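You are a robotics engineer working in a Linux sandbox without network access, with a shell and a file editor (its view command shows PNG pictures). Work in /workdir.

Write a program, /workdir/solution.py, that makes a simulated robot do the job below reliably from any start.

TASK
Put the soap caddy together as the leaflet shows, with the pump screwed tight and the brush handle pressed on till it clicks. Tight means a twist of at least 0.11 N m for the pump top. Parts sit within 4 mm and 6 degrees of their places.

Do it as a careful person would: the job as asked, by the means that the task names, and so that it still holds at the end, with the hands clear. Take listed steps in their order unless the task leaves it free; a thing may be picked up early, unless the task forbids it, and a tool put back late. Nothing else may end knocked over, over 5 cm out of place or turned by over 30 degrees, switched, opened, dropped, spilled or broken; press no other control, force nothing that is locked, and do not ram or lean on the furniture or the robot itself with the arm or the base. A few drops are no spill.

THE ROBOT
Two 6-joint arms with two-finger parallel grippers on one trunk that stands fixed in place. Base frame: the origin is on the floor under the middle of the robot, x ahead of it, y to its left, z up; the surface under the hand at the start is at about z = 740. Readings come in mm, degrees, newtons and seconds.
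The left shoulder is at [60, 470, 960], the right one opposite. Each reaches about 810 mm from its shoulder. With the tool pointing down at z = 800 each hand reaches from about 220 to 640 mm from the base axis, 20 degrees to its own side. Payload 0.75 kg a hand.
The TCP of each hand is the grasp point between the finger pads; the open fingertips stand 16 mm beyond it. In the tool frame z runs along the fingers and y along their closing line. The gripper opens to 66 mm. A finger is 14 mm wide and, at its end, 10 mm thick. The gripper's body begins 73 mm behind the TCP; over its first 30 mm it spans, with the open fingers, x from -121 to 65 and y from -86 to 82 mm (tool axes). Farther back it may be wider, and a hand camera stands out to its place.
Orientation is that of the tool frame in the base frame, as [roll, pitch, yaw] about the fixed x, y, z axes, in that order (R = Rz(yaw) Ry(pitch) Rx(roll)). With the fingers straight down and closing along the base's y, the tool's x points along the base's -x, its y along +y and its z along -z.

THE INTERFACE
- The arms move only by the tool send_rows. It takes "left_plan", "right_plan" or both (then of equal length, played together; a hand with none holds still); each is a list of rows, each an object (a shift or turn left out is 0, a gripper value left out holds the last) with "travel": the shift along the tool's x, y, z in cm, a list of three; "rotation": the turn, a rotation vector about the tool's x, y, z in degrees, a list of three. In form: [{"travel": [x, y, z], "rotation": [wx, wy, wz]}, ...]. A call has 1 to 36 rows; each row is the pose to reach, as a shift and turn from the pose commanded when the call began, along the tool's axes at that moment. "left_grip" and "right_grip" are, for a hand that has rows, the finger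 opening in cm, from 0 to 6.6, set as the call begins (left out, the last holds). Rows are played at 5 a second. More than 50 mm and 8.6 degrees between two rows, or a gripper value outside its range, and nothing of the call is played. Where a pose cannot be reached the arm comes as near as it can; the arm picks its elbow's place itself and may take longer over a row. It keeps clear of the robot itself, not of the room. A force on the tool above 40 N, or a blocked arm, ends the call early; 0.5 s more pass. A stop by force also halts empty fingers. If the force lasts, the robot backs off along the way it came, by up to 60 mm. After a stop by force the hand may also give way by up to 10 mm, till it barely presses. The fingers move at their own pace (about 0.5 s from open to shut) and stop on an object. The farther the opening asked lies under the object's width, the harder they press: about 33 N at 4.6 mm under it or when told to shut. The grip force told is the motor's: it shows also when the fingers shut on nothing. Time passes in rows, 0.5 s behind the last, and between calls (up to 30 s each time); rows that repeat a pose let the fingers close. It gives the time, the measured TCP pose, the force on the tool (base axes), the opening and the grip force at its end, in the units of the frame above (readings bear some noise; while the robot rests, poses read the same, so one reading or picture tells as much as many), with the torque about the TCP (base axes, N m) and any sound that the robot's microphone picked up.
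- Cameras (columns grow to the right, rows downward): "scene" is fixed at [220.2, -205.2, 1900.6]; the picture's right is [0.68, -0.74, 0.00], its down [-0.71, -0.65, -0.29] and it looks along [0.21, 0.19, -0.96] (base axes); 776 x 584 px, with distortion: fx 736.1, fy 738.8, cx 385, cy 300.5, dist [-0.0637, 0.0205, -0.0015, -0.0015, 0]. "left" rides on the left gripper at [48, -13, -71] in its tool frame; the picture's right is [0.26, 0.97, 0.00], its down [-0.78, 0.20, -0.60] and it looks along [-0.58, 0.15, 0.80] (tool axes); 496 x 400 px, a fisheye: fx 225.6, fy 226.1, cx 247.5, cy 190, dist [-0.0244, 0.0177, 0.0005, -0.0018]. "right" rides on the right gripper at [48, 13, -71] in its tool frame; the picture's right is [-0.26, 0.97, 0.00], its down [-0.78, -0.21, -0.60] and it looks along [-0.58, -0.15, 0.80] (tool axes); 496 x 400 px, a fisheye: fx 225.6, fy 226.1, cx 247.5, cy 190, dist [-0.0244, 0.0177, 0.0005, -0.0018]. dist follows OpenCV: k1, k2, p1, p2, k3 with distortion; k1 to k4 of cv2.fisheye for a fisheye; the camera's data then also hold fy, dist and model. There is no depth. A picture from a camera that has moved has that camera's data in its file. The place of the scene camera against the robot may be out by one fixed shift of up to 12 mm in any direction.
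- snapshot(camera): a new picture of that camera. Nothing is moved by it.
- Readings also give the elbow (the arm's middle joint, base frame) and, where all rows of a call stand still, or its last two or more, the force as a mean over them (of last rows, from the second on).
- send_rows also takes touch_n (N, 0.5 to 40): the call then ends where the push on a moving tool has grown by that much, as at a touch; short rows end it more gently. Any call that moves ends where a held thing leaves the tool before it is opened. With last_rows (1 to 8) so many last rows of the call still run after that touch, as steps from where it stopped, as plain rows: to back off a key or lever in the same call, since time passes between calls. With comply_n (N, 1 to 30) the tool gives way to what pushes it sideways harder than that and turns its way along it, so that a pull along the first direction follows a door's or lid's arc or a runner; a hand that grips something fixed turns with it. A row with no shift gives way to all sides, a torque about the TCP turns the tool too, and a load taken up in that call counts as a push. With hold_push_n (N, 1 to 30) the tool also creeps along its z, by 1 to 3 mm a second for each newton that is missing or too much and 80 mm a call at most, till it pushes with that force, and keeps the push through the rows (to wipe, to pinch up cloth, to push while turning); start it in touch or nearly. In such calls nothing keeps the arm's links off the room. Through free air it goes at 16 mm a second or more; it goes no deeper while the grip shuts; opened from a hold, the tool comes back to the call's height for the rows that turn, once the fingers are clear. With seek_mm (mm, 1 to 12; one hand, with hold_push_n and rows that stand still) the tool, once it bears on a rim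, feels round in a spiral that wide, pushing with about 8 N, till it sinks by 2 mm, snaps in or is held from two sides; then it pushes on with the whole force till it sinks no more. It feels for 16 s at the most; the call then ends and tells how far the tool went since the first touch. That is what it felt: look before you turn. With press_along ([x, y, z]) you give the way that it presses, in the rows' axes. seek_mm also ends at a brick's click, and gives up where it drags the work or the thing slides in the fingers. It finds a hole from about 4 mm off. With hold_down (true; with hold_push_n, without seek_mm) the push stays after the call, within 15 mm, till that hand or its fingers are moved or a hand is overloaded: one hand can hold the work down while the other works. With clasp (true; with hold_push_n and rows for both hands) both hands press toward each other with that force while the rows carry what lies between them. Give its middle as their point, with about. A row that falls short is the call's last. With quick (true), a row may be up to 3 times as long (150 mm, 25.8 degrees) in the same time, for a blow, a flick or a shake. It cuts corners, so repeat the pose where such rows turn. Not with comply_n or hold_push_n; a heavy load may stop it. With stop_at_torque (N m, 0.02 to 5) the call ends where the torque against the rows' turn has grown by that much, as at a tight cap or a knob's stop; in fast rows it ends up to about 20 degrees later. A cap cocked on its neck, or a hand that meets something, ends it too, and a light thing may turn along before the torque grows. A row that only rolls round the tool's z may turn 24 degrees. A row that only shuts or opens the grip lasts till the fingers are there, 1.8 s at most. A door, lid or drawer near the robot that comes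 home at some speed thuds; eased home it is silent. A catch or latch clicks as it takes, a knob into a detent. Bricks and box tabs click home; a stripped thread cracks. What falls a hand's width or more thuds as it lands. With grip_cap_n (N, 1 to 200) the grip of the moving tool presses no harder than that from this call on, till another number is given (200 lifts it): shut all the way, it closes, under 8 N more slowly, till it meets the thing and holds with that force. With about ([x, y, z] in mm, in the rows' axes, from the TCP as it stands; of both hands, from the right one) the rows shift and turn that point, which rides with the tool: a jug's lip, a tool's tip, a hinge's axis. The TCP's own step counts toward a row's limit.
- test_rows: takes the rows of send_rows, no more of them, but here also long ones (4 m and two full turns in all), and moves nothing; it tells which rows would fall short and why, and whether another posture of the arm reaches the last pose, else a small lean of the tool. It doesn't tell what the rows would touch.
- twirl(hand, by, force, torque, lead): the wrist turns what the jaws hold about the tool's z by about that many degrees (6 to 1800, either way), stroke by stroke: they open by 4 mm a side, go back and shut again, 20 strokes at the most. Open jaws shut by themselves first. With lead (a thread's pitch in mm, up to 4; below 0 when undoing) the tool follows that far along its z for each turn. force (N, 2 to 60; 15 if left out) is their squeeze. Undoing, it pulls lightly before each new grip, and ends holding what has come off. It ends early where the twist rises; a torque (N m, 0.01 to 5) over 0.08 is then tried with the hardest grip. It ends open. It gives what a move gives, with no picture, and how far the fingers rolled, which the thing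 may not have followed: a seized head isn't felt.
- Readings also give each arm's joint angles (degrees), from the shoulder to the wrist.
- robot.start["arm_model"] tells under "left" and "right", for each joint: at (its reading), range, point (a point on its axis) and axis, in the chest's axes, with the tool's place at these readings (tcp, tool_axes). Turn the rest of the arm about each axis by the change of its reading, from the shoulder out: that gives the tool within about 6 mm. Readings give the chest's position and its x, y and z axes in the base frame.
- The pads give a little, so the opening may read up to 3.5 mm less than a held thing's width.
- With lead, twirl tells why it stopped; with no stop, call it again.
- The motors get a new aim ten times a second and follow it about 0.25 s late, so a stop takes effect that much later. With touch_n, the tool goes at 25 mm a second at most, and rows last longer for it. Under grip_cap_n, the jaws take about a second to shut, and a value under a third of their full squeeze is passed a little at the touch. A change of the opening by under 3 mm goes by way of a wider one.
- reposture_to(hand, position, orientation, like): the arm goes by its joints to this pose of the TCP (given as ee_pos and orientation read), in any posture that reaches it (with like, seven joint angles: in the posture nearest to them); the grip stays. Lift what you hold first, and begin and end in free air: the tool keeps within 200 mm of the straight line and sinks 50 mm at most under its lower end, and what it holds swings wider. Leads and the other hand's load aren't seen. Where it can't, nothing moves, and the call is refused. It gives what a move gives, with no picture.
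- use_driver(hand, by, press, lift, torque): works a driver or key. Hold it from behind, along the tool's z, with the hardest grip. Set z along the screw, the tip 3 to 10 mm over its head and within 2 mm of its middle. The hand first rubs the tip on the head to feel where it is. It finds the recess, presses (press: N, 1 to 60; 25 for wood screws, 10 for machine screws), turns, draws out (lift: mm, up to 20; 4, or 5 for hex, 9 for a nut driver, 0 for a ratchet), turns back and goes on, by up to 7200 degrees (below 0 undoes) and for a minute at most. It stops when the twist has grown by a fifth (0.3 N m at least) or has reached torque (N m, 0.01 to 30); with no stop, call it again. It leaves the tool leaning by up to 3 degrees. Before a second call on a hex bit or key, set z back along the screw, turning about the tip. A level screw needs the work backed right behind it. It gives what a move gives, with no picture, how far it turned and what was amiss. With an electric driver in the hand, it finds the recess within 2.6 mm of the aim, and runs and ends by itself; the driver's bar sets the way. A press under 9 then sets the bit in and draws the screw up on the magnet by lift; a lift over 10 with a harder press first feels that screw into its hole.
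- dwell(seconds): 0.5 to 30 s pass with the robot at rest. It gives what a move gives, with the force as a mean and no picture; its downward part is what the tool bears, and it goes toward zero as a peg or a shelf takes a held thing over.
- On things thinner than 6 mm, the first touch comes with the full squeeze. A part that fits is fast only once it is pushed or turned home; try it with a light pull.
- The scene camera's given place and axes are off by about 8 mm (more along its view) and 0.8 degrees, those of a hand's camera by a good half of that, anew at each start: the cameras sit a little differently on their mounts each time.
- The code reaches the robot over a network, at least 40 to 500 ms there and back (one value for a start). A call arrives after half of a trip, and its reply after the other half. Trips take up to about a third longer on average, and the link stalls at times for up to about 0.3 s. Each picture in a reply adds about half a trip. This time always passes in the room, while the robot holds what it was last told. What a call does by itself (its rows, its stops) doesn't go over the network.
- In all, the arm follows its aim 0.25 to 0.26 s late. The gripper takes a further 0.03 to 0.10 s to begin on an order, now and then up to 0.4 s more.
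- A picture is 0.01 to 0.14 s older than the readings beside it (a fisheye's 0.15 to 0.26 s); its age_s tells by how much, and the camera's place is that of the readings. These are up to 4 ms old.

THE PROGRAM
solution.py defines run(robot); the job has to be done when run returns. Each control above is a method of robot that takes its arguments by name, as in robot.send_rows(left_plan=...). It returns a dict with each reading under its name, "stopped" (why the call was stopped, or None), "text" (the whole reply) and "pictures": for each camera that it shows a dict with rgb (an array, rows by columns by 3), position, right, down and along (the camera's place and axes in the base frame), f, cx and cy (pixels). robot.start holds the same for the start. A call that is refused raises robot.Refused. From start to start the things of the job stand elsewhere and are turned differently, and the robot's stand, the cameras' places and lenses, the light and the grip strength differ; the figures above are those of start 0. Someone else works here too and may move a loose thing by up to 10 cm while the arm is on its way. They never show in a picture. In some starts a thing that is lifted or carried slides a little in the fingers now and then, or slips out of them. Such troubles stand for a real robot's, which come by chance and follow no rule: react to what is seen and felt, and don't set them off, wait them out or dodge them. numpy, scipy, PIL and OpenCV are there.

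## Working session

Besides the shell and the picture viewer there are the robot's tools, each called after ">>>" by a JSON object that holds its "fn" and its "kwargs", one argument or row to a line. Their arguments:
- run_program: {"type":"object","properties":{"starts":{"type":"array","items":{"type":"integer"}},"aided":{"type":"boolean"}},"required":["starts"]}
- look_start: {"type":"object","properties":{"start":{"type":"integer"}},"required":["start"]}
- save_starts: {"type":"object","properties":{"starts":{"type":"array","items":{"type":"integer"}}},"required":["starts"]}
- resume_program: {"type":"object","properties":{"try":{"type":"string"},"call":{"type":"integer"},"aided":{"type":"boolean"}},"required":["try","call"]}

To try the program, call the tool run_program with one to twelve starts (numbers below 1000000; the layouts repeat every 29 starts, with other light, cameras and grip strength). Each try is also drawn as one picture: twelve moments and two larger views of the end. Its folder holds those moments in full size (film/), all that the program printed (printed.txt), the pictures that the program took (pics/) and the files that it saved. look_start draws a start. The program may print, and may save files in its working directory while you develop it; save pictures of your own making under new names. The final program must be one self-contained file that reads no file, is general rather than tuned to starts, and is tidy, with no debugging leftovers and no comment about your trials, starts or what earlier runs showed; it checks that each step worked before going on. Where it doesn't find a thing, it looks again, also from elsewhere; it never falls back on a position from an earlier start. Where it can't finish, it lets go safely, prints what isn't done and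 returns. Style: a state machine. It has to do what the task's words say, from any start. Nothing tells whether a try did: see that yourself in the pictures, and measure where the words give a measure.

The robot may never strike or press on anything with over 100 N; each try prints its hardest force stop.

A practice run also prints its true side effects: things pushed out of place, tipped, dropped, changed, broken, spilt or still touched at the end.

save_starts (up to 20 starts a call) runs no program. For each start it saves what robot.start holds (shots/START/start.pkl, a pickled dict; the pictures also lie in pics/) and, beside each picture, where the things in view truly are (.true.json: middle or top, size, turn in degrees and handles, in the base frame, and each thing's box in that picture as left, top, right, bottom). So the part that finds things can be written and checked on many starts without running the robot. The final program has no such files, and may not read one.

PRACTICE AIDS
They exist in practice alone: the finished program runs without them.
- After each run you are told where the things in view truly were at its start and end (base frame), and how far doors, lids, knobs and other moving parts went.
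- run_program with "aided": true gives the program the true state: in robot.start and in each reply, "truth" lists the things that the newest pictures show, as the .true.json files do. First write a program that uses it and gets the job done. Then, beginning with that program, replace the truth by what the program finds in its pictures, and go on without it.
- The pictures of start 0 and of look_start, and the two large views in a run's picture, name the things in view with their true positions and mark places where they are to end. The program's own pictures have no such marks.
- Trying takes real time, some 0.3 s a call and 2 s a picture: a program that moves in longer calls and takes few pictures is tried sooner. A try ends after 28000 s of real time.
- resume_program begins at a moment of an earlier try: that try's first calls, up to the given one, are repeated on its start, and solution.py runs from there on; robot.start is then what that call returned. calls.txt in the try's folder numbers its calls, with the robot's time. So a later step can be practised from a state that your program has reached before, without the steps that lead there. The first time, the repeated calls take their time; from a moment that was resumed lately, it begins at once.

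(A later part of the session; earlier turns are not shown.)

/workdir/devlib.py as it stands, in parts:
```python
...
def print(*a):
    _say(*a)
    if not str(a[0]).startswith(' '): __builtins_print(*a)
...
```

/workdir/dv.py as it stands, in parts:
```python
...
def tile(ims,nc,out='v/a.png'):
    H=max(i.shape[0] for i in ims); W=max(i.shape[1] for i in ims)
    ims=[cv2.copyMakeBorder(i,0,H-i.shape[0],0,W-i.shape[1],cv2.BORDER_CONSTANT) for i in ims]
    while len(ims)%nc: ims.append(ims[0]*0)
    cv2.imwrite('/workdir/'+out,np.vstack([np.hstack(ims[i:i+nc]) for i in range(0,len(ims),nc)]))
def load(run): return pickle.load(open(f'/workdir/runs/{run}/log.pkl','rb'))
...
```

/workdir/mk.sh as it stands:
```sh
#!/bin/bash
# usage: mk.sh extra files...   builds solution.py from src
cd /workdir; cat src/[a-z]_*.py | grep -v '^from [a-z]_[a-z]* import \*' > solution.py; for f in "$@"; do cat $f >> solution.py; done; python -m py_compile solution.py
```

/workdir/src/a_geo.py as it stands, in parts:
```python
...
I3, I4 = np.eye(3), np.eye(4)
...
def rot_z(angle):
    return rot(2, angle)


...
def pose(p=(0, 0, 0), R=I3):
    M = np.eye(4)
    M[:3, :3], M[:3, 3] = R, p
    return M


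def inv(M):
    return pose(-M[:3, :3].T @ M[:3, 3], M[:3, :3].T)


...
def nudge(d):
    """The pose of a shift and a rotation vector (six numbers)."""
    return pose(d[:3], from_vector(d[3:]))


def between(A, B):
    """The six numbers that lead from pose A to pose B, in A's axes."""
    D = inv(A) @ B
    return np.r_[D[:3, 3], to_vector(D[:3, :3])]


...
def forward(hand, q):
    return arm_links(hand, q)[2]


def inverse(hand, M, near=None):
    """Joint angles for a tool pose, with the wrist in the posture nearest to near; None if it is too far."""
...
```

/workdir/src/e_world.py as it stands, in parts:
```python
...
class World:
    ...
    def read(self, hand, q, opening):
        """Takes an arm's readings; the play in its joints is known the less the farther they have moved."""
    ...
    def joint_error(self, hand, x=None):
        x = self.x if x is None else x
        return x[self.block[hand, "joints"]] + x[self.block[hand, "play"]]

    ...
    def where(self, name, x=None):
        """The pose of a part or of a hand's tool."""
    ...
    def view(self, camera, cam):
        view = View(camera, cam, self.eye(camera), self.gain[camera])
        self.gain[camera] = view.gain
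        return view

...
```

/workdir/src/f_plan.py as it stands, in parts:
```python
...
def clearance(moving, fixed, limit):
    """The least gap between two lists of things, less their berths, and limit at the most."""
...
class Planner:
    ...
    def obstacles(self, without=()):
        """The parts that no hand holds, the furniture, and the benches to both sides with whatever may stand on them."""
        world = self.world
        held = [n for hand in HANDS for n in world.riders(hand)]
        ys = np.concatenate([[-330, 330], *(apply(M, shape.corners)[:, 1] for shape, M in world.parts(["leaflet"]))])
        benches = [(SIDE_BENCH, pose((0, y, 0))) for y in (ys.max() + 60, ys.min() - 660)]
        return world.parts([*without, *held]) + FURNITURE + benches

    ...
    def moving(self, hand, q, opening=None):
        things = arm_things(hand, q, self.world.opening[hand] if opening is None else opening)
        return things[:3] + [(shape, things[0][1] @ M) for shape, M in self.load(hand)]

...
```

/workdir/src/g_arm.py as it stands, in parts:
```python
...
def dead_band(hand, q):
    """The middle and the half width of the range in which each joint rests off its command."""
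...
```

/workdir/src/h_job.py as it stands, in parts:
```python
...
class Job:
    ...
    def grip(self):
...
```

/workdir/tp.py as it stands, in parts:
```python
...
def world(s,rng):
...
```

```bash
cd /workdir; cat src/g_arm.py src/h_job.py; cat dv.py
```

```text
from f_plan import *
# ---------------------------------------------------------------- moving and looking

STIFFNESS = np.array([3.0, 3.0, 3.0, 0.3, 0.6, 0.2])  # of the joints, N m a degree


class Trouble(Exception):
    """Something didn't go as planned."""


def tool_read(reading, hand):
    return pose(reading[f"{hand}_ee_pos"], Rotation.from_euler("xyz", reading[f"{hand}_orientation"], degrees=True).as_matrix())


def joints_read(reading, hand):
    """An arm's joint angles; the tool's pose tells them more finely than their own reading."""
    q = np.array(reading[f"{hand}_joint angles"])[[0, 1, 3, 4, 5, 6]] * JOINT_SIGN[hand]
    fine = inverse(hand, tool_read(reading, hand), q)
    return fine if fine is not None and np.abs(fine - q).max() < 0.3 else q


def dead_band(hand, q):
    """The middle and the half width of the range in which each joint rests off its command."""
    elbow, wrist, M = arm_links(hand, q)
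    out, fore = rot_z(q[0])[:, 0], rot_z(q[0]) @ rot_y(q[1] + q[2]) @ rot_z(q[3])
    upper, lower, tool = (elbow - SHOULDER[hand]) @ out / 300, (wrist - elbow) @ out / 300, M[:3, 2] @ out
    load, weight = 0.6 * upper + 0.4 * lower + 0.1 * tool, np.cross(UP, M[:3, 2])
    middle = np.array([0, 1.55 * load, 0.38 * (lower + 0.25 * tool), 0.6 * weight @ fore[:, 2], 0.23 * weight @ fore[:, 1], 0])
    return middle, np.array([0.15, 0.1 + 0.9 * abs(load), 0.4, 0.13, 0.18, 0.16])


def eased(points, hand, pace):
    """Rows along a path of joint angles: at most pace mm a row, starting and ending gently."""
    points = np.vstack([np.linspace(a, b, 2 + int(np.abs(b - a).max() / 3)) for a, b in zip(points, points[1:])])
    poses = [forward(hand, q) for q in points]
    steps = [between(a, b) for a, b in zip(poses, poses[1:])]
    length = np.r_[0, np.cumsum([max(norm(d[:3]), 4.2 * norm(d[3:]), 3.5 * np.abs(b - a).max(), 1e-6)
                                 for d, a, b in zip(steps, points, points[1:])])]
    marks = [0.0]
    while marks[-1] < length[-1] - 0.01:
        left = length[-1] - marks[-1]
        marks.append(marks[-1] + min(pace, 6 + marks[-1], 1.0 + 0.5 * left, left))
    return [np.array([np.interp(m, length, c) for c in points.T]) for m in marks[1:] or marks]


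class Rig:
    """Moves the arms to true poses, leading each joint by its friction, and feeds what is read and seen to the estimate."""

    def __init__(self, robot):
        self.robot, self.world = robot, World(robot.start["pictures"]["scene"])
        self.planner = Planner(self.world)
        self.take(robot.start)
        self.command = {hand: self.world.q[hand] - dead_band(hand, self.world.q[hand])[0] for hand in HANDS}
        self.lens = {hand: inv(camera_pose(robot.start["pictures"][hand])) @ tool_read(robot.start, hand) for hand in HANDS}

    def take(self, reading):
        self.reading = reading
        for hand in HANDS:
            self.world.read(hand, joints_read(reading, hand), reading[f"{hand}_gripper_width"])

    def force(self, hand):
        return np.array(self.reading[f"{hand}_wrist_force"], float)

    def send(self, hand, commands, **options):
        """Plays rows of commanded joint angles."""
        for first in range(0, len(commands), 36):
            back = inv(forward(hand, self.command[hand]))
            steps = [back @ forward(hand, q) for q in commands[first:first + 36]]
            rows = [{"travel": (D[:3, 3] / 10).tolist(), "rotation": to_vector(D[:3, :3]).tolist()} for D in steps]
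            self.take(self.robot.send_rows(**{f"{hand}_plan": rows}, **options))
            self.command[hand] = commands[first:first + 36][-1]
            if self.reading["stopped"]:
                self.command[hand] = self.world.q[hand] - dead_band(hand, self.world.q[hand])[0]
                raise Trouble(f"the {hand} arm stopped: {self.reading['stopped']}")

    def play(self, hand, points, pace=30, touching=False, lead=1.0, **options):
        """Goes through postures (true joint angles). In free air, where each joint slid tells its command anew."""
        start = self.world.q[hand]
        middle, half = dead_band(hand, start)
        slack = np.clip(self.command[hand] - start + middle, -half, half)
        at, way, commands = start.copy(), np.zeros(6), []
        for q in eased([start] + [p - self.world.joint_error(hand) for p in points], hand, pace):
            middle, half = dead_band(hand, q)
            going = np.abs(q - at) > 0.025
            way[going], at[going] = np.sign(q - at)[going], q[going]
            commands.append(at - middle + slack + lead * np.abs(way) * (way * half - slack))
        self.send(hand, commands, **options)
        if not touching:
            q = self.world.q[hand]
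            middle, half = dead_band(hand, q)
            slid = (way != 0) & (np.abs(q - start) > 0.08)
            self.command[hand] = q - middle + np.where(slid, way * half, np.clip(self.command[hand] - q + middle, -half, half))

    def posture(self, hand, M):
        q = inverse(hand, M, self.world.joints(hand))
        if q is None:
            raise Trouble(f"the {hand} arm doesn't reach")
        return q

    def line(self, hand, M, pace=12, **options):
        """Moves the tool straight to a pose."""
        start = self.world.where(hand)
        d = between(start, M)
        self.play(hand, [self.posture(hand, start @ nudge(f * d)) for f in np.linspace(0, 1, 2 + int(norm(d[:3]) / 12))[1:]], pace, **options)

    def settle(self, hand, M, point, within):
        """Brings the tool to a pose in small steps, till a point (in the tool's frame) is within so many mm sideways."""
        for _ in range(6):
            now = self.world.where(hand)
            miss = apply(M, point) - apply(now, point)
            if norm(miss * [1, 1, 0.3]) < within and norm(between(now, M)[3:]) < 0.2 + 0.3 * within:
                return
            self.line(hand, M, lead=0.85)

    def travel(self, hand, q, opening=None):
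        """Takes an arm to a posture by a clear way; the other arm makes room if it has to."""
        way = self.planner.route(hand, q, opening)
        if way is None and np.abs(self.world.joints(other(hand)) - PARK[other(hand)]).max() > 5 and not self.world.riders(other(hand)):
            self.travel(other(hand), PARK[other(hand)])
            way = self.planner.route(hand, q, opening)
        if way is None:
            raise Trouble(f"the {hand} arm has no clear way")
        self.play(hand, way, **({} if opening is None else {f"{hand}_grip": opening / 10}))

    def fingers(self, hand, opening, **options):
        self.send(hand, [self.command[hand]], **{f"{hand}_grip": float(opening) / 10}, **options)
        return self.world.opening[hand]

    def view(self, camera):
        cam = self.robot.snapshot(camera=camera)["pictures"][camera]
        if camera in HANDS:
            q = inverse(camera, camera_pose(cam) @ self.lens[camera], self.world.q[camera])
            if q is not None and np.abs(q - self.world.q[camera]).max() < 0.5:
                self.world.q[camera] = q
        return self.world.view(camera, cam)

    def look(self, camera, *first):
        """Takes a picture and refines the estimate with it. Gives the parts that were seen."""
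        return self.world.look(self.view(camera), first)
from g_arm import *
# ---------------------------------------------------------------- the job

TABLE_SPOTS = [np.array([x, y]) for x in (330, 510, 690) for y in (-340, -170, 0, 170, 340)]
LEAFLET_SPOTS = [np.array([x, y]) for x in (700, 840) for y in (-80, 180)]


class Job:
    """The state machine. Each state is a method that gives the next state, or None at the end."""

    def __init__(self, robot):
        self.rig = Rig(robot)
        self.world, self.planner = self.rig.world, self.rig.planner
        self.todo = list(PLACES)
        self.name = self.plan = self.area = None

    def run(self, state):
        while state:
            state = state()

    # -- helpers

    @property
    def hand(self):
        return self.plan.hand

    def grip_pose(self):
        """Where the tool is to grip the part."""
        return self.world.where(self.name) @ self.plan.grip.tool

    def goal(self):
        """Where the part is to end, turned as near as may be to how it is held."""
        goal = self.planner.goal(self.plan.place)
        if self.plan.place.turns == ROUND:
            return goal @ pose(R=rot_z(heading(goal[:3, :3].T @ self.world.where(self.name)[:3, 0])))
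        return goal

    def over_seat(self, height, goal=None):
        """The tool's pose that holds the part so high over its seat."""
        return shifted(self.goal() if goal is None else goal, height * UP) @ inv(self.world.where(self.name)) @ self.world.where(self.hand)

    def miss(self):
        """How the part lies against its seat: shift and turn."""
        return between(self.goal(), self.world.where(self.name))

    def sense(self, *cameras):
        seen = set()
        for camera in cameras or (self.hand, other(self.hand)):
            seen.update(self.rig.look(camera, self.plan.place.holder, self.name))
        return self.name in seen

    # -- states

    def survey(self):
        rig, world = self.rig, self.world
        for hand in HANDS:
            rig.play(hand, [PARK[hand]], **{f"{hand}_grip": WIDE / 10})
        view = rig.view("scene")
        for name in RESTS:
            if not (world.find(view, name, LEAFLET_SPOTS, 140) if name == "leaflet" else world.find(view, name, TABLE_SPOTS, 95)):
                print("not found", name)  # DEV
        corners = np.vstack([apply(M, shape.corners)[:, :2] for shape, M in world.parts(["leaflet"])])
        self.area = corners.min(0), corners.max(0)
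        return self.calibrate

    def calibrate(self):
        """Shows each hand's camera the table from a few sides, which tells how its arm's readings are off."""
        rig, world = self.rig, self.world
        for hand, side in zip(HANDS, (1, -1)):
            for i, (x, y, z, yaw, lean) in enumerate(((400, 190, 960, -35, 0), (420, 90, 930, 25, -20), (400, 170, 920, -90, 15))):
                M = pose((x, side * y, z), rot_z(side * yaw) @ rot_y(lean) @ DOWN)
                rig.travel(hand, inverse(hand, M))
                view = rig.view(hand)
                if i == 0:
                    world.find_fingers(view)
                world.look(view)
            rig.travel(hand, PARK[hand])
        return self.choose

    def choose(self):
        """Plans the next move of a part."""
        if not self.todo:
            return self.finish
        world, planner = self.world, self.planner
        self.name = name = self.todo[0]
        covering = [n for n in self.todo if n in RESTS and n != name and name in RESTS
                    and clearance([(SHAPES[name], shifted(world.where(name), 10 * UP))], [(SHAPES[n], world.where(n))], 3) < 3]
        self.plan = None
        if covering:
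            self.name = name = covering[0]
        else:
            self.plan = planner.direct(name, PLACES[name])
        if name.startswith("partition") and "partition 1" in self.todo:
            world.swap("partition 1", "partition 2")
            swapped = planner.direct(name, PLACES[name])
            if swapped and (not self.plan or swapped.cost < self.plan.cost):
                self.plan = swapped
            else:
                world.swap("partition 1", "partition 2")
        if name in RESTS and (not self.plan or self.plan.cost > 7):
            detour = planner.detour(name, PLACES[name], self.area)
            if detour and (not self.plan or detour.cost < self.plan.cost + 3):
                self.plan = detour
        if not self.plan:
            raise Trouble(f"no hand reaches the {name}")
        return self.watch

    def watch(self):
        """The free hand takes a place from which it sees the part go in."""
        plan, rig, world = self.plan, self.rig, self.world
        place, watcher = plan.place, other(self.hand)
        goal = self.planner.goal(place) @ pose(R=rot_z(plan.turn))
        poses = [shifted(M, h * UP) for M in (goal @ plan.grip.tool,) for h in (0, place.entry + HOVER)]
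        poses += [backed(self.grip_pose(), d) for d in (0, STANDOFF)] + [backed(poses[0], STANDOFF)]
        keep_off = [t for M in poses for t in arm_things(self.hand, inverse(self.hand, M), plan.grip.opening)[:3]]
        q = None
        if place.holder:
            subjects = [(SHAPES[self.name], shifted(goal, (place.entry + 4) * UP)), (SHAPES[place.holder], world.where(place.holder))]
            q = self.planner.viewpoint(watcher, subjects, goal[:3, 3] + place.entry * UP, keep_off)
        rig.travel(watcher, PARK[watcher] if q is None else q, WIDE)
        if q is not None:
            rig.look(watcher, place.holder)
        return self.approach

    def approach(self):
        rig, world, name = self.rig, self.world, self.name
        rig.travel(self.hand, inverse(self.hand, backed(self.grip_pose(), STANDOFF)), WIDE)
        world.loosen(name, [1.5, 1.5, 0.3, 0.3, 0.3, 1])
        if name not in rig.look(self.hand, name):
            raise Trouble(f"the {name} isn't where it was")
        rig.line(self.hand, backed(self.grip_pose(), 22), **{f"{self.hand}_grip": self.plan.grip.opening / 10})
        rig.look(self.hand, name)
        return self.grip

    def grip(self):
        rig, world, name, grip = self.rig, self.world, self.name, self.plan.grip
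        rig.settle(self.hand, backed(self.grip_pose(), 16), FINGERTIP, 1.0)
        rig.line(self.hand, self.grip_pose(), 6)
        rig.settle(self.hand, self.grip_pose(), FINGERTIP, 0.8)
        width = rig.fingers(self.hand, 0)
        print("  width", width, "of", grip.width, between(self.grip_pose(), world.where(self.hand)), rig.reading[self.hand + "_grip_force"])  # DEV
        if not max(0.8, grip.width - 5) < width < grip.width + 3:
            raise Trouble(f"the fingers missed the {name}")
        world.put(name, world.where(name) @ pose(R=rot_z(-self.plan.turn)), self.hand, [1, 1.5, 1, 1.5, 1.5, 1.5])
        return self.lift

    def lift(self):
        rig = self.rig
        rig.line(self.hand, shifted(self.world.where(self.hand), RISE * UP), 8)
        rig.look(self.hand, self.name)
        return self.carry

    def carry(self):
        place = self.plan.place
        self.rig.travel(self.hand, inverse(self.hand, self.over_seat(place.entry + HOVER, self.planner.goal(place))))
        self.world.loosen(self.name, [1, 0.3, 1, 0.5, 1.5, 0.5])
        return self.insert

    def insert(self):
        """Lines the part up over its guides and lowers it; where it catches, it is lifted and lined up anew."""
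        rig, world, entry = self.rig, self.world, self.plan.place.entry
        self.sense()
        print("  arrived", self.miss())  # DEV
        for attempt in range(6):
            foot = (inv(world.where(self.hand)) @ world.where(self.name))[:3, 3]
            rig.line(self.hand, self.over_seat(entry + 6), 6)
            if self.plan.place.holder:
                rig.settle(self.hand, self.over_seat(entry + 5), foot, 0.8)
                self.sense()
                print("  hover", self.miss(), np.sqrt(np.diag(world.doubt(self.name, (0, 0, 0), self.plan.place.holder))))  # DEV
                rig.settle(self.hand, self.over_seat(entry + 3.5), foot, 0.35)
                print("  settled", self.miss())  # DEV
                rig.line(self.hand, self.over_seat(entry - 7), 3, touching=True)
                print("  entered", self.miss())  # DEV
                if self.miss()[2] > entry - 3:
                    continue
            rig.line(self.hand, self.over_seat(-4), 6, touching=True)
            print("  down", self.miss())  # DEV
            world.loosen(self.name, [0.5, 0.3, 0.5, 0.5, 1, 0.5])
            self.sense()
            print("  seen", self.miss())  # DEV
            if self.miss()[2] < 3:
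                return self.release
        raise Trouble(f"the {self.name} doesn't go in")

    def release(self):
        rig, world, name = self.rig, self.world, self.name
        rig.play(self.hand, [world.joints(self.hand)], touching=True)
        rig.fingers(self.hand, self.plan.grip.opening)
        world.put(name, world.where(name), self.plan.place.holder, [1, 1, 0.7, 1, 1, 1])
        rig.line(self.hand, backed(world.where(self.hand), STANDOFF), 8)
        return self.check

    def check(self):
        self.sense()
        print("  placed", self.name, self.miss())  # DEV
        if self.plan.place.holder:
            self.todo.remove(self.name)
        return self.choose

    def finish(self):
        for hand in HANDS:
            self.rig.travel(hand, PARK[hand])


def run(robot):
    job = Job(robot)
    job.run(job.survey)
import sys,pickle,json,time
sys.path.insert(0,'/workdir/src')
from b_shape import *
np.set_printoptions(precision=2,suppress=True,linewidth=200)
NAME={'bamboo grid':'grid','brush handle':'handle','brush head':'head','caddy frame':'frame','cloth rail':'rail','drip dish':'dish','parts stand':'stand','pump top':'pump','soap bottle':'bottle','bamboo partition':'partition'}
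def campose(p): return pose(p['position'],Rotation.from_matrix(np.array([p['right'],p['down'],p['along']]).T).as_matrix())
def things(s):
    seen={}
    for c in ['scene','left','right']:
        for t in json.load(open(f'/workdir/shots/{s}/pics/000_{c}.true.json'))['things']:
            if t['name'] in NAME and 'size' in t: seen[(t['name'],tuple(t['centre']))]=t
    return list(seen.values())
def start(s): return pickle.load(open(f'/workdir/shots/{s}/start.pkl','rb'))
from h_job import *
def read_q(r,h):
    q=np.array(r[h+'_joint angles'])[[0,1,3,4,5,6]]*JOINT_SIGN[h]
    p=inverse(h,pose(r[h+'_ee_pos'],Rotation.from_euler('xyz',r[h+'_orientation'],degrees=True).as_matrix()),q)
    return p if p is not None and np.abs(p-q).max()<.5 else q
def feed(w,r):
    for h in HANDS: w.read(h,read_q(r,h),r[h+'_gripper_width'])
def overlay(w,view,names,f=2,crop=None):
    im=cv2.resize(view.cam['rgb'][...,::-1],None,fx=f,fy=f,interpolation=cv2.INTER_CUBIC)
    for n in names:
        e=w.edges(view,n,w.x,3)
        if not e.count: continue
        ok=e.support(np.zeros(6),.6).max(-1)>.25
        for u,m,k in zip((e.uv+.5)*f-.5,e.normal,ok):
            t=np.array([m[1],-m[0]])*1.5; cv2.line(im,tuple(np.round((u-t)*16).astype(int)),tuple(np.round((u+t)*16).astype(int)),(255,255,0) if k else (255,0,255),1,cv2.LINE_AA,4)
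    if crop is not None: im=im[int(crop[1]*f):int(crop[3]*f),int(crop[0]*f):int(crop[2]*f)]
    return im
def tile(ims,nc,out='v/a.png'):
    H=max(i.shape[0] for i in ims); W=max(i.shape[1] for i in ims)
    ims=[cv2.copyMakeBorder(i,0,H-i.shape[0],0,W-i.shape[1],cv2.BORDER_CONSTANT) for i in ims]
    while len(ims)%nc: ims.append(ims[0]*0)
    cv2.imwrite('/workdir/'+out,np.vstack([np.hstack(ims[i:i+nc]) for i in range(0,len(ims),nc)]))
def load(run): return pickle.load(open(f'/workdir/runs/{run}/log.pkl','rb'))
def rp(r,h): return pose(r[h+'_ee_pos'],Rotation.from_euler('xyz',r[h+'_orientation'],degrees=True).as_matrix())
SPOTS=[np.array([x,y]) for x in(330,510,690) for y in(-340,-170,0,170,340)]
def truth_err(w,truth):
    o={}
    for t in truth or []:
        n=NAME.get(t['name'])
        if n=='partition' and 'size' in t:
            c=[m for m in('partition 1','partition 2') if m in w.base]
            if c: n=min(c,key=lambda m:norm(apply(w.where(m),SHAPES[m].middle)-t['centre']))
        if n in w.base and 'size' in t: o[n]=apply(w.where(n),SHAPES[n].middle)-t['centre']
    return o
```

```bash
cd /workdir; ls runs; cat tp.py
```

```text
002_start1
004_start0
005_start0
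006_start2
007_start1
007_start3
from dv import *
LEAF={0:(703,81),1:(615,170),2:(696,145),3:(685,103),4:(690,150),5:(710,92),6:(743,102),7:(701,55),8:(720,100),9:(666,63),10:(709,-39),11:(687,8),12:(731,44),13:(692,-81),14:(707,-65),15:(629,-57),16:(656,3),17:(679,-13),18:(705,50),19:(684,7),20:(739,141),21:(757,-138),22:(653,82),23:(657,2),24:(641,161),25:(608,95),26:(661,94),27:(705,-2),28:(716,36)}
def world(s,rng):
    d=start(s); w=World(d['pictures']['scene'])
    for h in HANDS: w.read(h,PARK[h],66)
    T=things(s)+(things(s+29) if s<11 else []); P=[t for t in T if NAME[t['name']]=='partition']
    w.put('leaflet',pose((*LEAF[s],740),rot_z(-90)),None,[1]*6)
    for t in T:
        n=NAME[t['name']]
        if n=='partition': continue
        M=resting(n,RESTS[n][0][rng.integers(len(RESTS[n][0]))],np.array(t['centre'][:2]),t['yaw'] if n!='pump' else rng.uniform(0,360))
        if n=='pump' and t['centre'][2]>762: M[2,3]+=8
        w.put(n,M,None,[1]*6)
    if 'stand' not in w.base:
        c=np.mean([t['centre'] for t in P],0)[:2]; R=rot_z(P[0]['yaw']); w.put('stand',pose((*(c+27.5*R[:2,0]),740),R),None,[1]*6)
    for i,sl in enumerate(STAND_SLOTS): w.put(f'partition {i+1}',w.where('stand')@sl,'stand',[1]*6)
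    return w
def desc(p,w,n):
    if p is None: return 'NONE'
    M=w.where(n)@p.grip.tool
    return f'{p.hand[0]}{p.cost:.1f}/{angle_of(M[:3,2],-UP):.0f}'
if __name__=='__main__':
  for s in map(int,sys.argv[1:]):
    rng=np.random.default_rng(s); w=world(s,rng); pl=Planner(w); o=[]; t=time.time()
    c=np.vstack([apply(M,sh.corners)[:,:2] for sh,M in w.parts(['leaflet'])]); area=c.min(0),c.max(0)
    miss=[n for n in SHAPES if n not in w.base]
    if w.where('pump')[2,3]>770: keep=w.where('pump'); del w.base['pump']
    for n,place in PLACES.items():
        if n not in w.base:
            if n=='pump': w.put(n,resting(n,RESTS[n][0][0],keep[:2,3],rng.uniform(0,360)),None,[1]*6)
            else: o.append(n+' ?'); continue
        if place.holder not in w.base: continue
        p=pl.direct(n,place); o.append(f'{n[:4]} {desc(p,w,n)}')
        if (p is None or p.cost>6) and n in RESTS:
            p=pl.detour(n,place,area); o[-1]+=' '+desc(p,w,n)
            if p: w.put(n,p.place.seat,None,[1]*6); o[-1]+=' '+desc(pl.direct(n,place),w,n)
        w.put(n,pl.goal(place),place.holder,[1]*6)
    print(s,' | '.join(o),f'{time.time()-t:.0f}s',miss or '',flush=True)
```

```bash
cd /workdir; export OMP_NUM_THREADS=1 OPENBLAS_NUM_THREADS=1; ./mk.sh devlib.py; python tp.py 9 & python tp.py 13; wait
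```

```text
9 grid l1.8/8 | fram l1.4/0 | part r3.9/31 | part r1.3/20 | bott r1.4/30 | pump r3.3/31 | head r2.2/5 | hand l1.2/10 | rail l4.8/35 11s 
13 grid r2.1/16 | fram l1.9/32 | part r1.0/10 | part r1.0/10 | bott r1.1/10 | pump r2.5/33 | head r2.0/0 | hand r1.0/0 | rail l7.7/36 l9.4/2 l7.4/36 25s 
```

>>> {"fn": "run_program", "kwargs": {
  "starts": [9],
  "aided": true
}}

```text
start 9: the program ran to its end; ended at 106 s after 28 calls; force stops 0; side effects: none; picture: runs/008_start9/film.png
truly, at the start (base frame, mm): drip dish middle [311.0, 68.0, 758.0], turned -88.0 degrees; bamboo grid middle [437.0, 82.0, 744.0], turned -84.0 degrees; caddy frame middle [529.0, 303.0, 770.0], turned -84.0 degrees; bamboo partition middle [565.0, -52.0, 785.0], turned -83.0 degrees; bamboo partition middle [571.0, -97.0, 785.0], turned -83.0 degrees; soap bottle middle [477.0, -131.0, 795.0], turned -91.0 degrees; brush head middle [440.0, -208.0, 761.0], turned -175.0 degrees; cloth rail middle [343.0, 307.0, 747.0], turned -88.0 degrees; pump top middle [386.0, -126.0, 756.0], turned 60.0 degrees; brush handle middle [566.0, 132.0, 767.0], turned 128.0 degrees; parts stand middle [572.0, -102.0, 781.0], turned -83.0 degrees; teal mailer left inner wall middle [313.0, -356.0, 741.0], turned to 0.0 degrees (shut 90.0, open 0.0); teal mailer left wall top middle [313.0, -390.0, 741.0], turned to 0.0 degrees (shut 90.0, open 0.0); teal mailer left outer wall middle [313.0, -425.0, 741.0], turned to -0.0 degrees (shut 90.0, open 0.0); teal mailer left back ear middle [402.0, -434.0, 741.0], turned to 0.0 degrees (shut 90.0, open 0.0); teal mailer left front ear middle [224.0, -434.0, 741.0], turned to -0.0 degrees (shut 90.0, open 0.0)
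truly, at the end (base frame, mm): drip dish middle [311.0, 68.0, 758.0], turned -88.0 degrees; bamboo grid middle [319.0, 68.0, 769.0], turned -88.0 degrees; caddy frame middle [529.0, 303.0, 770.0], turned -84.0 degrees; bamboo partition middle [565.0, -52.0, 785.0], turned -83.0 degrees; bamboo partition middle [571.0, -97.0, 785.0], turned -83.0 degrees; soap bottle middle [477.0, -131.0, 795.0], turned -91.0 degrees; brush head middle [440.0, -208.0, 761.0], turned -175.0 degrees; cloth rail middle [343.0, 307.0, 747.0], turned -88.0 degrees; pump top middle [386.0, -126.0, 756.0], turned 60.0 degrees; brush handle middle [566.0, 132.0, 767.0], turned 128.0 degrees; teal mailer left outer wall middle [313.0, -425.0, 741.0], turned to -0.0 degrees (shut 90.0, open 0.0); teal mailer left wall top middle [313.0, -390.0, 741.0], turned to 0.0 degrees (shut 90.0, open 0.0); teal mailer middle [313.0, -550.0, 741.0], turned -90.0 degrees; teal mailer left front ear middle [224.0, -434.0, 741.0], turned to -0.0 degrees (shut 90.0, open 0.0); teal mailer left back ear middle [402.0, -434.0, 741.0], turned to 0.0 degrees (shut 90.0, open 0.0); teal mailer left inner wall middle [313.0, -356.0, 741.0], turned to 0.0 degrees (shut 90.0, open 0.0)
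truly, parts that move: teal mailer left inner wall turns from 90 (shut) to 0 (open) degrees: 0 at the start, 0 to 0 on the way, 0 at the end; teal mailer left wall top turns from 90 (shut) to 0 (open) degrees: 0 at the start, 0 to 0 on the way, 0 at the end; teal mailer left outer wall turns from 90 (shut) to 0 (open) degrees: -0 at the start, -0 to -0 on the way, -0 at the end; teal mailer left back ear turns from 90 (shut) to 0 (open) degrees: 0 at the start, 0 to 0 on the way, 0 at the end; teal mailer left front ear turns from 90 (shut) to 0 (open) degrees: -0 at the start, -0 to -0 on the way, -0 at the end; teal mailer front wall turns from 90 (shut) to 0 (open) degrees: 0 at the start, 0 to 0 on the way, 0 at the end
695, in g
    return f(self)
  File "solution.py", line 1583, in carry
    self.rig.travel(self.hand, inverse(self.hand, self.over_seat(place.entry + HOVER, self.planner.goal(place))))
    ~~~~~~~~~~~~~~~^^^^^^^^^^^^^^^^^^^^^^^^^^^^^^^^^^^^^^^^^^^^^^^^^^^^^^^^^^^^^^^^^^^^^^^^^^^^^^^^^^^^^^^^^^^^^^
  File "solution.py", line 1413, in travel
    self.play(hand, way, **({} if opening is None else {f"{hand}_grip": opening / 10}))
    ~~~~~~~~~^^^^^^^^^^^^^^^^^^^^^^^^^^^^^^^^^^^^^^^^^^^^^^^^^^^^^^^^^^^^^^^^^^^^^^^^^^
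  File "solution.py", line 1377, in play
    self.send(hand, commands, **options)
    ~~~~~~~~~^^^^^^^^^^^^^^^^^^^^^^^^^^^
  File "solution.py", line 1364, in send
    raise Trouble(f"the {hand} arm stopped: {self.reading['stopped']}")
<run_path>.Trouble: the left arm stopped: stopped in row 12 (left hand): the held thing left the tool; the commanded pose is now the measured one

calls 28 real 115
```

```bash
cd /workdir; cat runs/008_start9/trace.txt | head -60; cat runs/008_start9/calls.txt | cut -c1-200; ls runs/008_start9 runs/008_start9/pics
```

```text
0 survey None t=0 real=0
3 calibrate None t=8 real=33
   look 5 left 1.0s dish 0.93/2 frame 0.80/0 rail 0.98/0 grid 1.00/0 stand 0.79/0
   look 7 left 0.8s rail 0.98/1 grid 1.00/1 frame 0.84/1 dish 0.88/2 stand 0.80/2 p1 0.83/0 p2 0.75/1
   look 9 left 1.1s dish 0.96/1 frame 0.78/1 grid 1.00/1 rail 0.98/1 stand 0.77/2 bottle 0.80/2 pump 0.67/0 p1 0.73/0
   look 12 right 0.9s dish 0.83/2 stand 0.81/2 pump 0.68/0 bottle 0.72/6 head 0.94/0
   look 14 right 0.7s stand 0.89/0 pump 0.68/1 bottle 0.72/1 head 0.84/0 p2 0.74/0
   look 16 right 1.3s dish 0.89/0 frame 0.83/6 pump 0.63/2 grid 0.99/2 rail 0.98/4 stand 0.91/1 head 0.95/0 bottle 0.63/1
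17 choose None t=77 real=83
17 watch grid t=77 real=84 left cost 1.8 z [ 0.1  0.  -1. ] at [-5.3  0.  17.6] to dish
18 approach grid t=85 real=93
   look 20 left 1.5s grid 1.00/0 stand 0.87/0 pump 0.54/1 dish 0.43/2 handle 0.94/2 bottle 0.81/8 p1 0.85/0 p2 0.90/1
   look 22 left 1.1s grid 1.00/0 stand 0.88/0 pump 0.56/3 dish 0.49/2 p1 0.97/0 p2 0.99/1 bottle 0.96/2 handle 0.97/1
22 grip grid t=94 real=104
  width 57.0 of 57.8 [-1.   1.4  0.5 -0.2  0.1  0.2] 22.5
25 lift grid t=100 real=107
   look 27 left 0.9s grid 0.99/2 stand 0.84/0 pump 0.57/2 dish 0.47/2 handle 0.96/0 bottle 0.86/1 p2 0.93/1 p1 0.93/0
27 carry grid t=101 real=111
Traceback (most recent call last):
  File "solution.py", line 1698, in run
    try: job.run(globals()[state](job) if state.startswith('exp') else getattr(job,state))
         ~~~~~~~^^^^^^^^^^^^^^^^^^^^^^^^^^^^^^^^^^^^^^^^^^^^^^^^^^^^^^^^^^^^^^^^^^^^^^^^^^
  File "solution.py", line 1447, in run
    state = state()
  File "solution.py", line 1695, in g
    return f(self)
  File "solution.py", line 1583, in carry
    self.rig.travel(self.hand, inverse(self.hand, self.over_seat(place.entry + HOVER, self.planner.goal(place))))
    ~~~~~~~~~~~~~~~^^^^^^^^^^^^^^^^^^^^^^^^^^^^^^^^^^^^^^^^^^^^^^^^^^^^^^^^^^^^^^^^^^^^^^^^^^^^^^^^^^^^^^^^^^^^^^
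  File "solution.py", line 1413, in travel
    self.play(hand, way, **({} if opening is None else {f"{hand}_grip": opening / 10}))
    ~~~~~~~~~^^^^^^^^^^^^^^^^^^^^^^^^^^^^^^^^^^^^^^^^^^^^^^^^^^^^^^^^^^^^^^^^^^^^^^^^^^
  File "solution.py", line 1377, in play
    self.send(hand, commands, **options)
    ~~~~~~~~~^^^^^^^^^^^^^^^^^^^^^^^^^^^
  File "solution.py", line 1364, in send
    raise Trouble(f"the {hand} arm stopped: {self.reading['stopped']}")
<run_path>.Trouble: the left arm stopped: stopped in row 12 (left hand): the held thing left the tool; the commanded pose is now the measured one

1 4.2 s send_rows
2 8.5 s send_rows
3 8.6 s snapshot
4 38.3 s send_rows
5 38.4 s snapshot
6 43.6 s send_rows
7 43.7 s snapshot
8 49.8 s send_rows
9 50.1 s snapshot
10 55.8 s send_rows
11 59.6 s send_rows
12 59.7 s snapshot
13 65.1 s send_rows
14 65.2 s snapshot
15 71.2 s send_rows
16 71.3 s snapshot
17 77.0 s send_rows
18 85.3 s send_rows
19 90.7 s send_rows
20 90.8 s snapshot
21 94.0 s send_rows
22 94.1 s snapshot
23 96.7 s send_rows
24 98.1 s send_rows
25 99.6 s send_rows
26 101.4 s send_rows
27 101.5 s snapshot
28 106.1 s send_rows
runs/008_start9:
calls.txt
ck
film
film.png
log.pkl
pics
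printed.txt
solution.py
trace.txt

runs/008_start9/pics:
000_left.json
000_left.png
000_right.json
000_right.png
000_scene.json
000_scene.png
004_scene.json
004_scene.png
007_left.json
007_left.png
010_left.json
010_left.png
013_left.json
013_left.png
017_right.json
017_right.png
020_right.json
020_right.png
023_right.json
023_right.png
030_left.json
030_left.png
032_left.json
032_left.png
038_left.json
038_left.png
```

View /workdir/runs/008_start9/film.png

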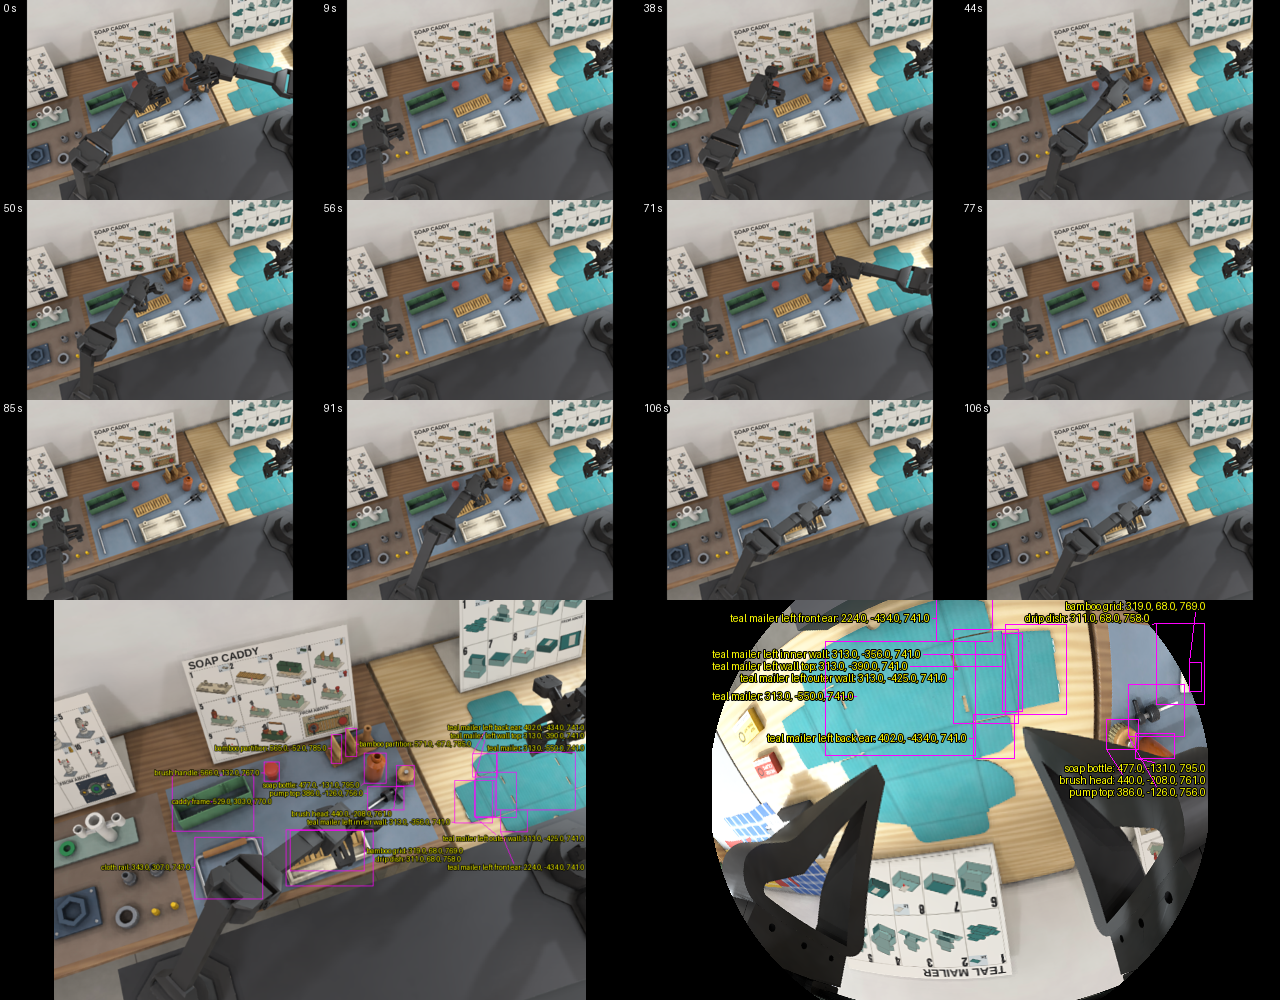

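```bash
cd /workdir; cat > t.py <<'E'
from dv import *
L=load('008_start9')['log']
for e in L[17:]:
    r=e['r']
    if e['name']=='send_rows':
        print(e['n'],len(e['k'].get('left_plan',[])),{k:v for k,v in e['k'].items() if 'plan' not in k},r['left_ee_pos'],r['left_orientation'],r['left_wrist_force'],r['left_gripper_width'],r['left_grip_force'],r['stopped'])
print(L[-1]['r']['text']); print(L[-4]['r']['text'])
tile([cv2.resize(cv2.imread(f'runs/008_start9/pics/{n}_left.png'),None,fx=1.3,fy=1.3) for n in ('030','032','038')],3)
E
python t.py; ls runs/008_start9/film
```

```text
18 0 {'right_grip': 6.6} [298.2, 475.2, 977.7] [178.0, -0.5, 177.1] [1.0, -0.3, 0.0] 66.0 0.0 None
19 23 {'left_grip': 6.6} [442.2, 73.7, 798.4] [178.5, -10.1, 94.5] [-4.3, 5.5, 0.2] 66.0 0.2 None
21 4 {'left_grip': 6.6} [439.8, 75.4, 780.0] [179.2, -9.7, 93.9] [1.4, -0.9, 2.1] 66.0 0.0 None
23 3 {} [440.2, 76.8, 773.3] [178.9, -9.9, 93.7] [-0.1, -0.4, 1.5] 66.0 0.0 None
24 4 {} [440.1, 78.2, 756.4] [179.0, -10.2, 93.4] [-0.4, 1.2, 2.2] 65.9 0.0 None
25 1 {'left_grip': 0.0} [441.6, 78.2, 756.1] [178.7, -10.1, 93.6] [-1.0, 0.8, 6.1] 57.0 22.5 None
26 6 {} [443.1, 76.0, 793.0] [178.1, -9.5, 93.9] [3.6, -4.5, -3.3] 57.0 22.7 None
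28 12 {} [297.9, 67.4, 795.4] [179.6, -10.9, 89.2] [0.0, -0.2, -0.4] 0.0 18.3 stopped in row 12 (left hand): the held thing left the tool; the commanded pose is now the measured one
time_s: 106.1
left_ee_pos: [297.9, 67.4, 795.4]
left_orientation: [179.6, -10.9, 89.2]
left_wrist_force: [0.0, -0.2, -0.4]
left_moment: [-0.03, -0.04, -0.05]
left_gripper_width: 0.0
left_grip_force: 18.3
left_joint angles: [61.8, 41.3, 0.0, 79.7, -6.1, 68.6, -26.4]
left_elbow: [173.6, 254.5, 1144.5]
right_ee_pos: [307.7, -469.0, 984.1]
right_orientation: [-179.9, 2.1, 178.8]
right_wrist_force: [1.0, 0.6, 0.0]
right_moment: [-0.02, 0.11, 0.03]
right_gripper_width: 65.8
right_grip_force: 0.1
right_joint angles: [0.4, -20.4, 0.0, 125.6, -0.2, 72.9, 1.6]
right_elbow: [8.8, -467.9, 1261.6]
left joints allow a turn about the tool's z of: [140.0, -200.0]
chest position: [0.1, 0.2, 960.0]
chest axes: [[1.0, 0.0, 0.0], [0.0, 1.0, 0.0], [0.0, 0.0, 1.0]]
stopped in row 12 (left hand): the held thing left the tool; the commanded pose is now the measured one
time_s: 99.6
left_ee_pos: [441.6, 78.2, 756.1]
left_orientation: [178.7, -10.1, 93.6]
left_wrist_force: [-1.0, 0.8, 6.1]
left_mean force: [-0.67, -0.05, 6.12]
left_moment: [-0.13, 0.12, -0.06]
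left_gripper_width: 57.0
left_grip_force: 22.5
left_joint angles: [48.4, 60.2, 0.0, 50.2, -7.4, 76.9, -36.0]
left_elbow: [252.0, 253.6, 1056.6]
right_ee_pos: [306.7, -468.8, 983.5]
right_orientation: [-179.9, 1.8, 178.8]
right_wrist_force: [0.6, 0.1, -1.5]
right_mean force: [0.86, 0.18, -1.0]
right_moment: [-0.02, -0.04, -0.02]
right_gripper_width: 65.8
right_grip_force: 0.0
right_joint angles: [0.4, -20.4, 0.0, 125.6, -0.2, 73.0, 1.6]
right_elbow: [8.8, -467.9, 1261.6]
left joints allow a turn about the tool's z of: [140.0, -210.0]
chest position: [-0.0, 0.2, 960.0]
chest axes: [[1.0, 0.0, 0.0001], [0.0, 1.0, 0.0], [-0.0001, 0.0, 1.0]]
00_0s.png
01_9s.png
02_38s.png
03_44s.png
04_50s.png
05_56s.png
06_71s.png
07_77s.png
08_85s.png
09_91s.png
10_106s.png
11_106s.png
```

View /workdir/v/a.png

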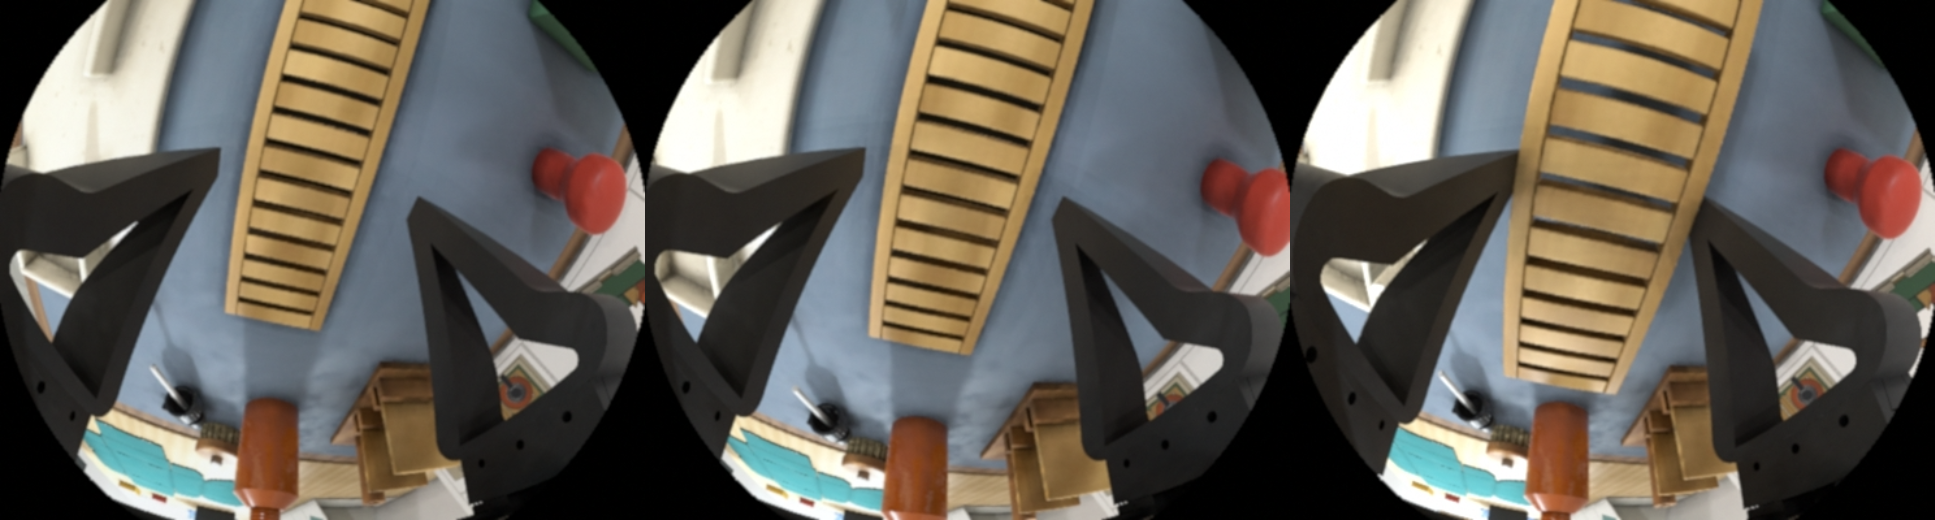

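```bash
cd /workdir; cat >> dv.py <<'E'
import io
class _U(pickle.Unpickler):
    def persistent_load(s,n): return globals().get(n)
def undump(b): return _U(io.BytesIO(b)).load()
def ck(run,n):
    import glob
    f=sorted(glob.glob(f'/workdir/runs/{run}/ck/{n}*'))[-1]
    return undump(open(f,'rb').read())[0]
def picfile(run,L,n):
    import glob
    k=[e['n'] for e in L if e['name']=='snapshot'].index(n)
    return [f for f in sorted(glob.glob(f'/workdir/runs/{run}/pics/*.png')) if '/000_' not in f][k]
def viewof(run,L,n,when='after'):
    e=[e for e in L if e['n']==n][0]; c=e['k']['camera']; cam=dict(e['r']['pictures'][c]); cam['rgb']=cv2.imread(picfile(run,L,n))[...,::-1].copy()
    w=undump(e[when]); return w,w.view(c,cam)
E
cat > t.py <<'E'
from dv import *
R='008_start9'
L=load(R)['log']
job=ck(R,'027_carry'); w=job.world
print('grid in tool',between(inv(job.plan.grip.tool@I4)@pose(R=rot_z(-job.plan.turn)),inv(w.where('left'))@w.where('grid')), w.where('left'), w.where('grid'),w.joint_error('left'))
M=forward('left',job.rig.command['left'])
for r in L[-1]['k']['left_plan']:
    N=M@nudge(np.r_[np.array(r['travel'])*10,r['rotation']]); q=inverse('left',N); q=q+dead_band('left',q)[0]+w.joint_error('left')
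    print(N[:3,3], forward('left',q)[:3,3], clearance(job.planner.moving('left',q),job.planner.obstacles(),50))
print(w.where('dish'))
job=ck(R,'022_grip'); print(job.world.where('grid'),job.world.where('left'))
E
python t.py
```

```text
grid in tool [-0.04 -0.04  0.75  0.15 -0.31  0.25] [[ -0.1    1.     0.   442.95]
 [  0.99   0.1    0.14  71.79]
 [  0.14   0.02  -0.99 794.31]
 [  0.     0.     0.     1.  ]] [[  0.1    0.99  -0.02 442.7 ]
 [ -0.99   0.1    0.01  77.11]
 [  0.01   0.02   1.   777.47]
 [  0.     0.     0.     1.  ]] [ 0.27  0.06 -0.51 -1.89 -0.31 -1.17]
[450.13  70.09 826.14] [445.57  68.97 811.33] 45.173348914157344
[449.75  70.42 838.13] [445.39  69.05 823.35] 48.35662660679784
[434.1   68.44 846.26] [429.86  66.92 831.92] 36.257695604490856
[405.51  60.06 846.18] [401.28  58.65 832.55] 36.324114821240215
[375.49  55.89 845.83] [371.27  54.57 833.  ] 37.63739948055766
[345.19  55.   845.13] [340.99  53.75 833.15] 38.36979401888365
[314.96  57.35 844.07] [310.79  56.16 832.98] 38.921021422313345
[301.7  59.  834.3] [297.5   58.02 823.58] 29.838788792148904
[300.61  62.7  809.29] [296.21  62.19 798.55] 12.840396384728859
[300.48  62.73 803.61] [296.04  62.33 792.87] 7.297297703948971
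[300.48  62.81 800.78] [296.04  62.47 790.04] 4.526953491975529
[300.46  62.83 799.94] [296.01  62.51 789.2 ] 4.071346126468825
[[  0.03   1.    -0.   312.53]
 [ -1.     0.03  -0.01  65.2 ]
 [ -0.01   0.     1.   740.02]
 [  0.     0.     0.     1.  ]]
[[ -0.1   -1.    -0.   438.59]
 [  1.    -0.1   -0.01  79.36]
 [  0.    -0.01   1.   740.04]
 [  0.     0.     0.     1.  ]] [[ -0.1    1.    -0.02 439.09]
 [  0.99   0.1    0.14  71.08]
 [  0.14  -0.    -0.99 780.84]
 [  0.     0.     0.     1.  ]]
```

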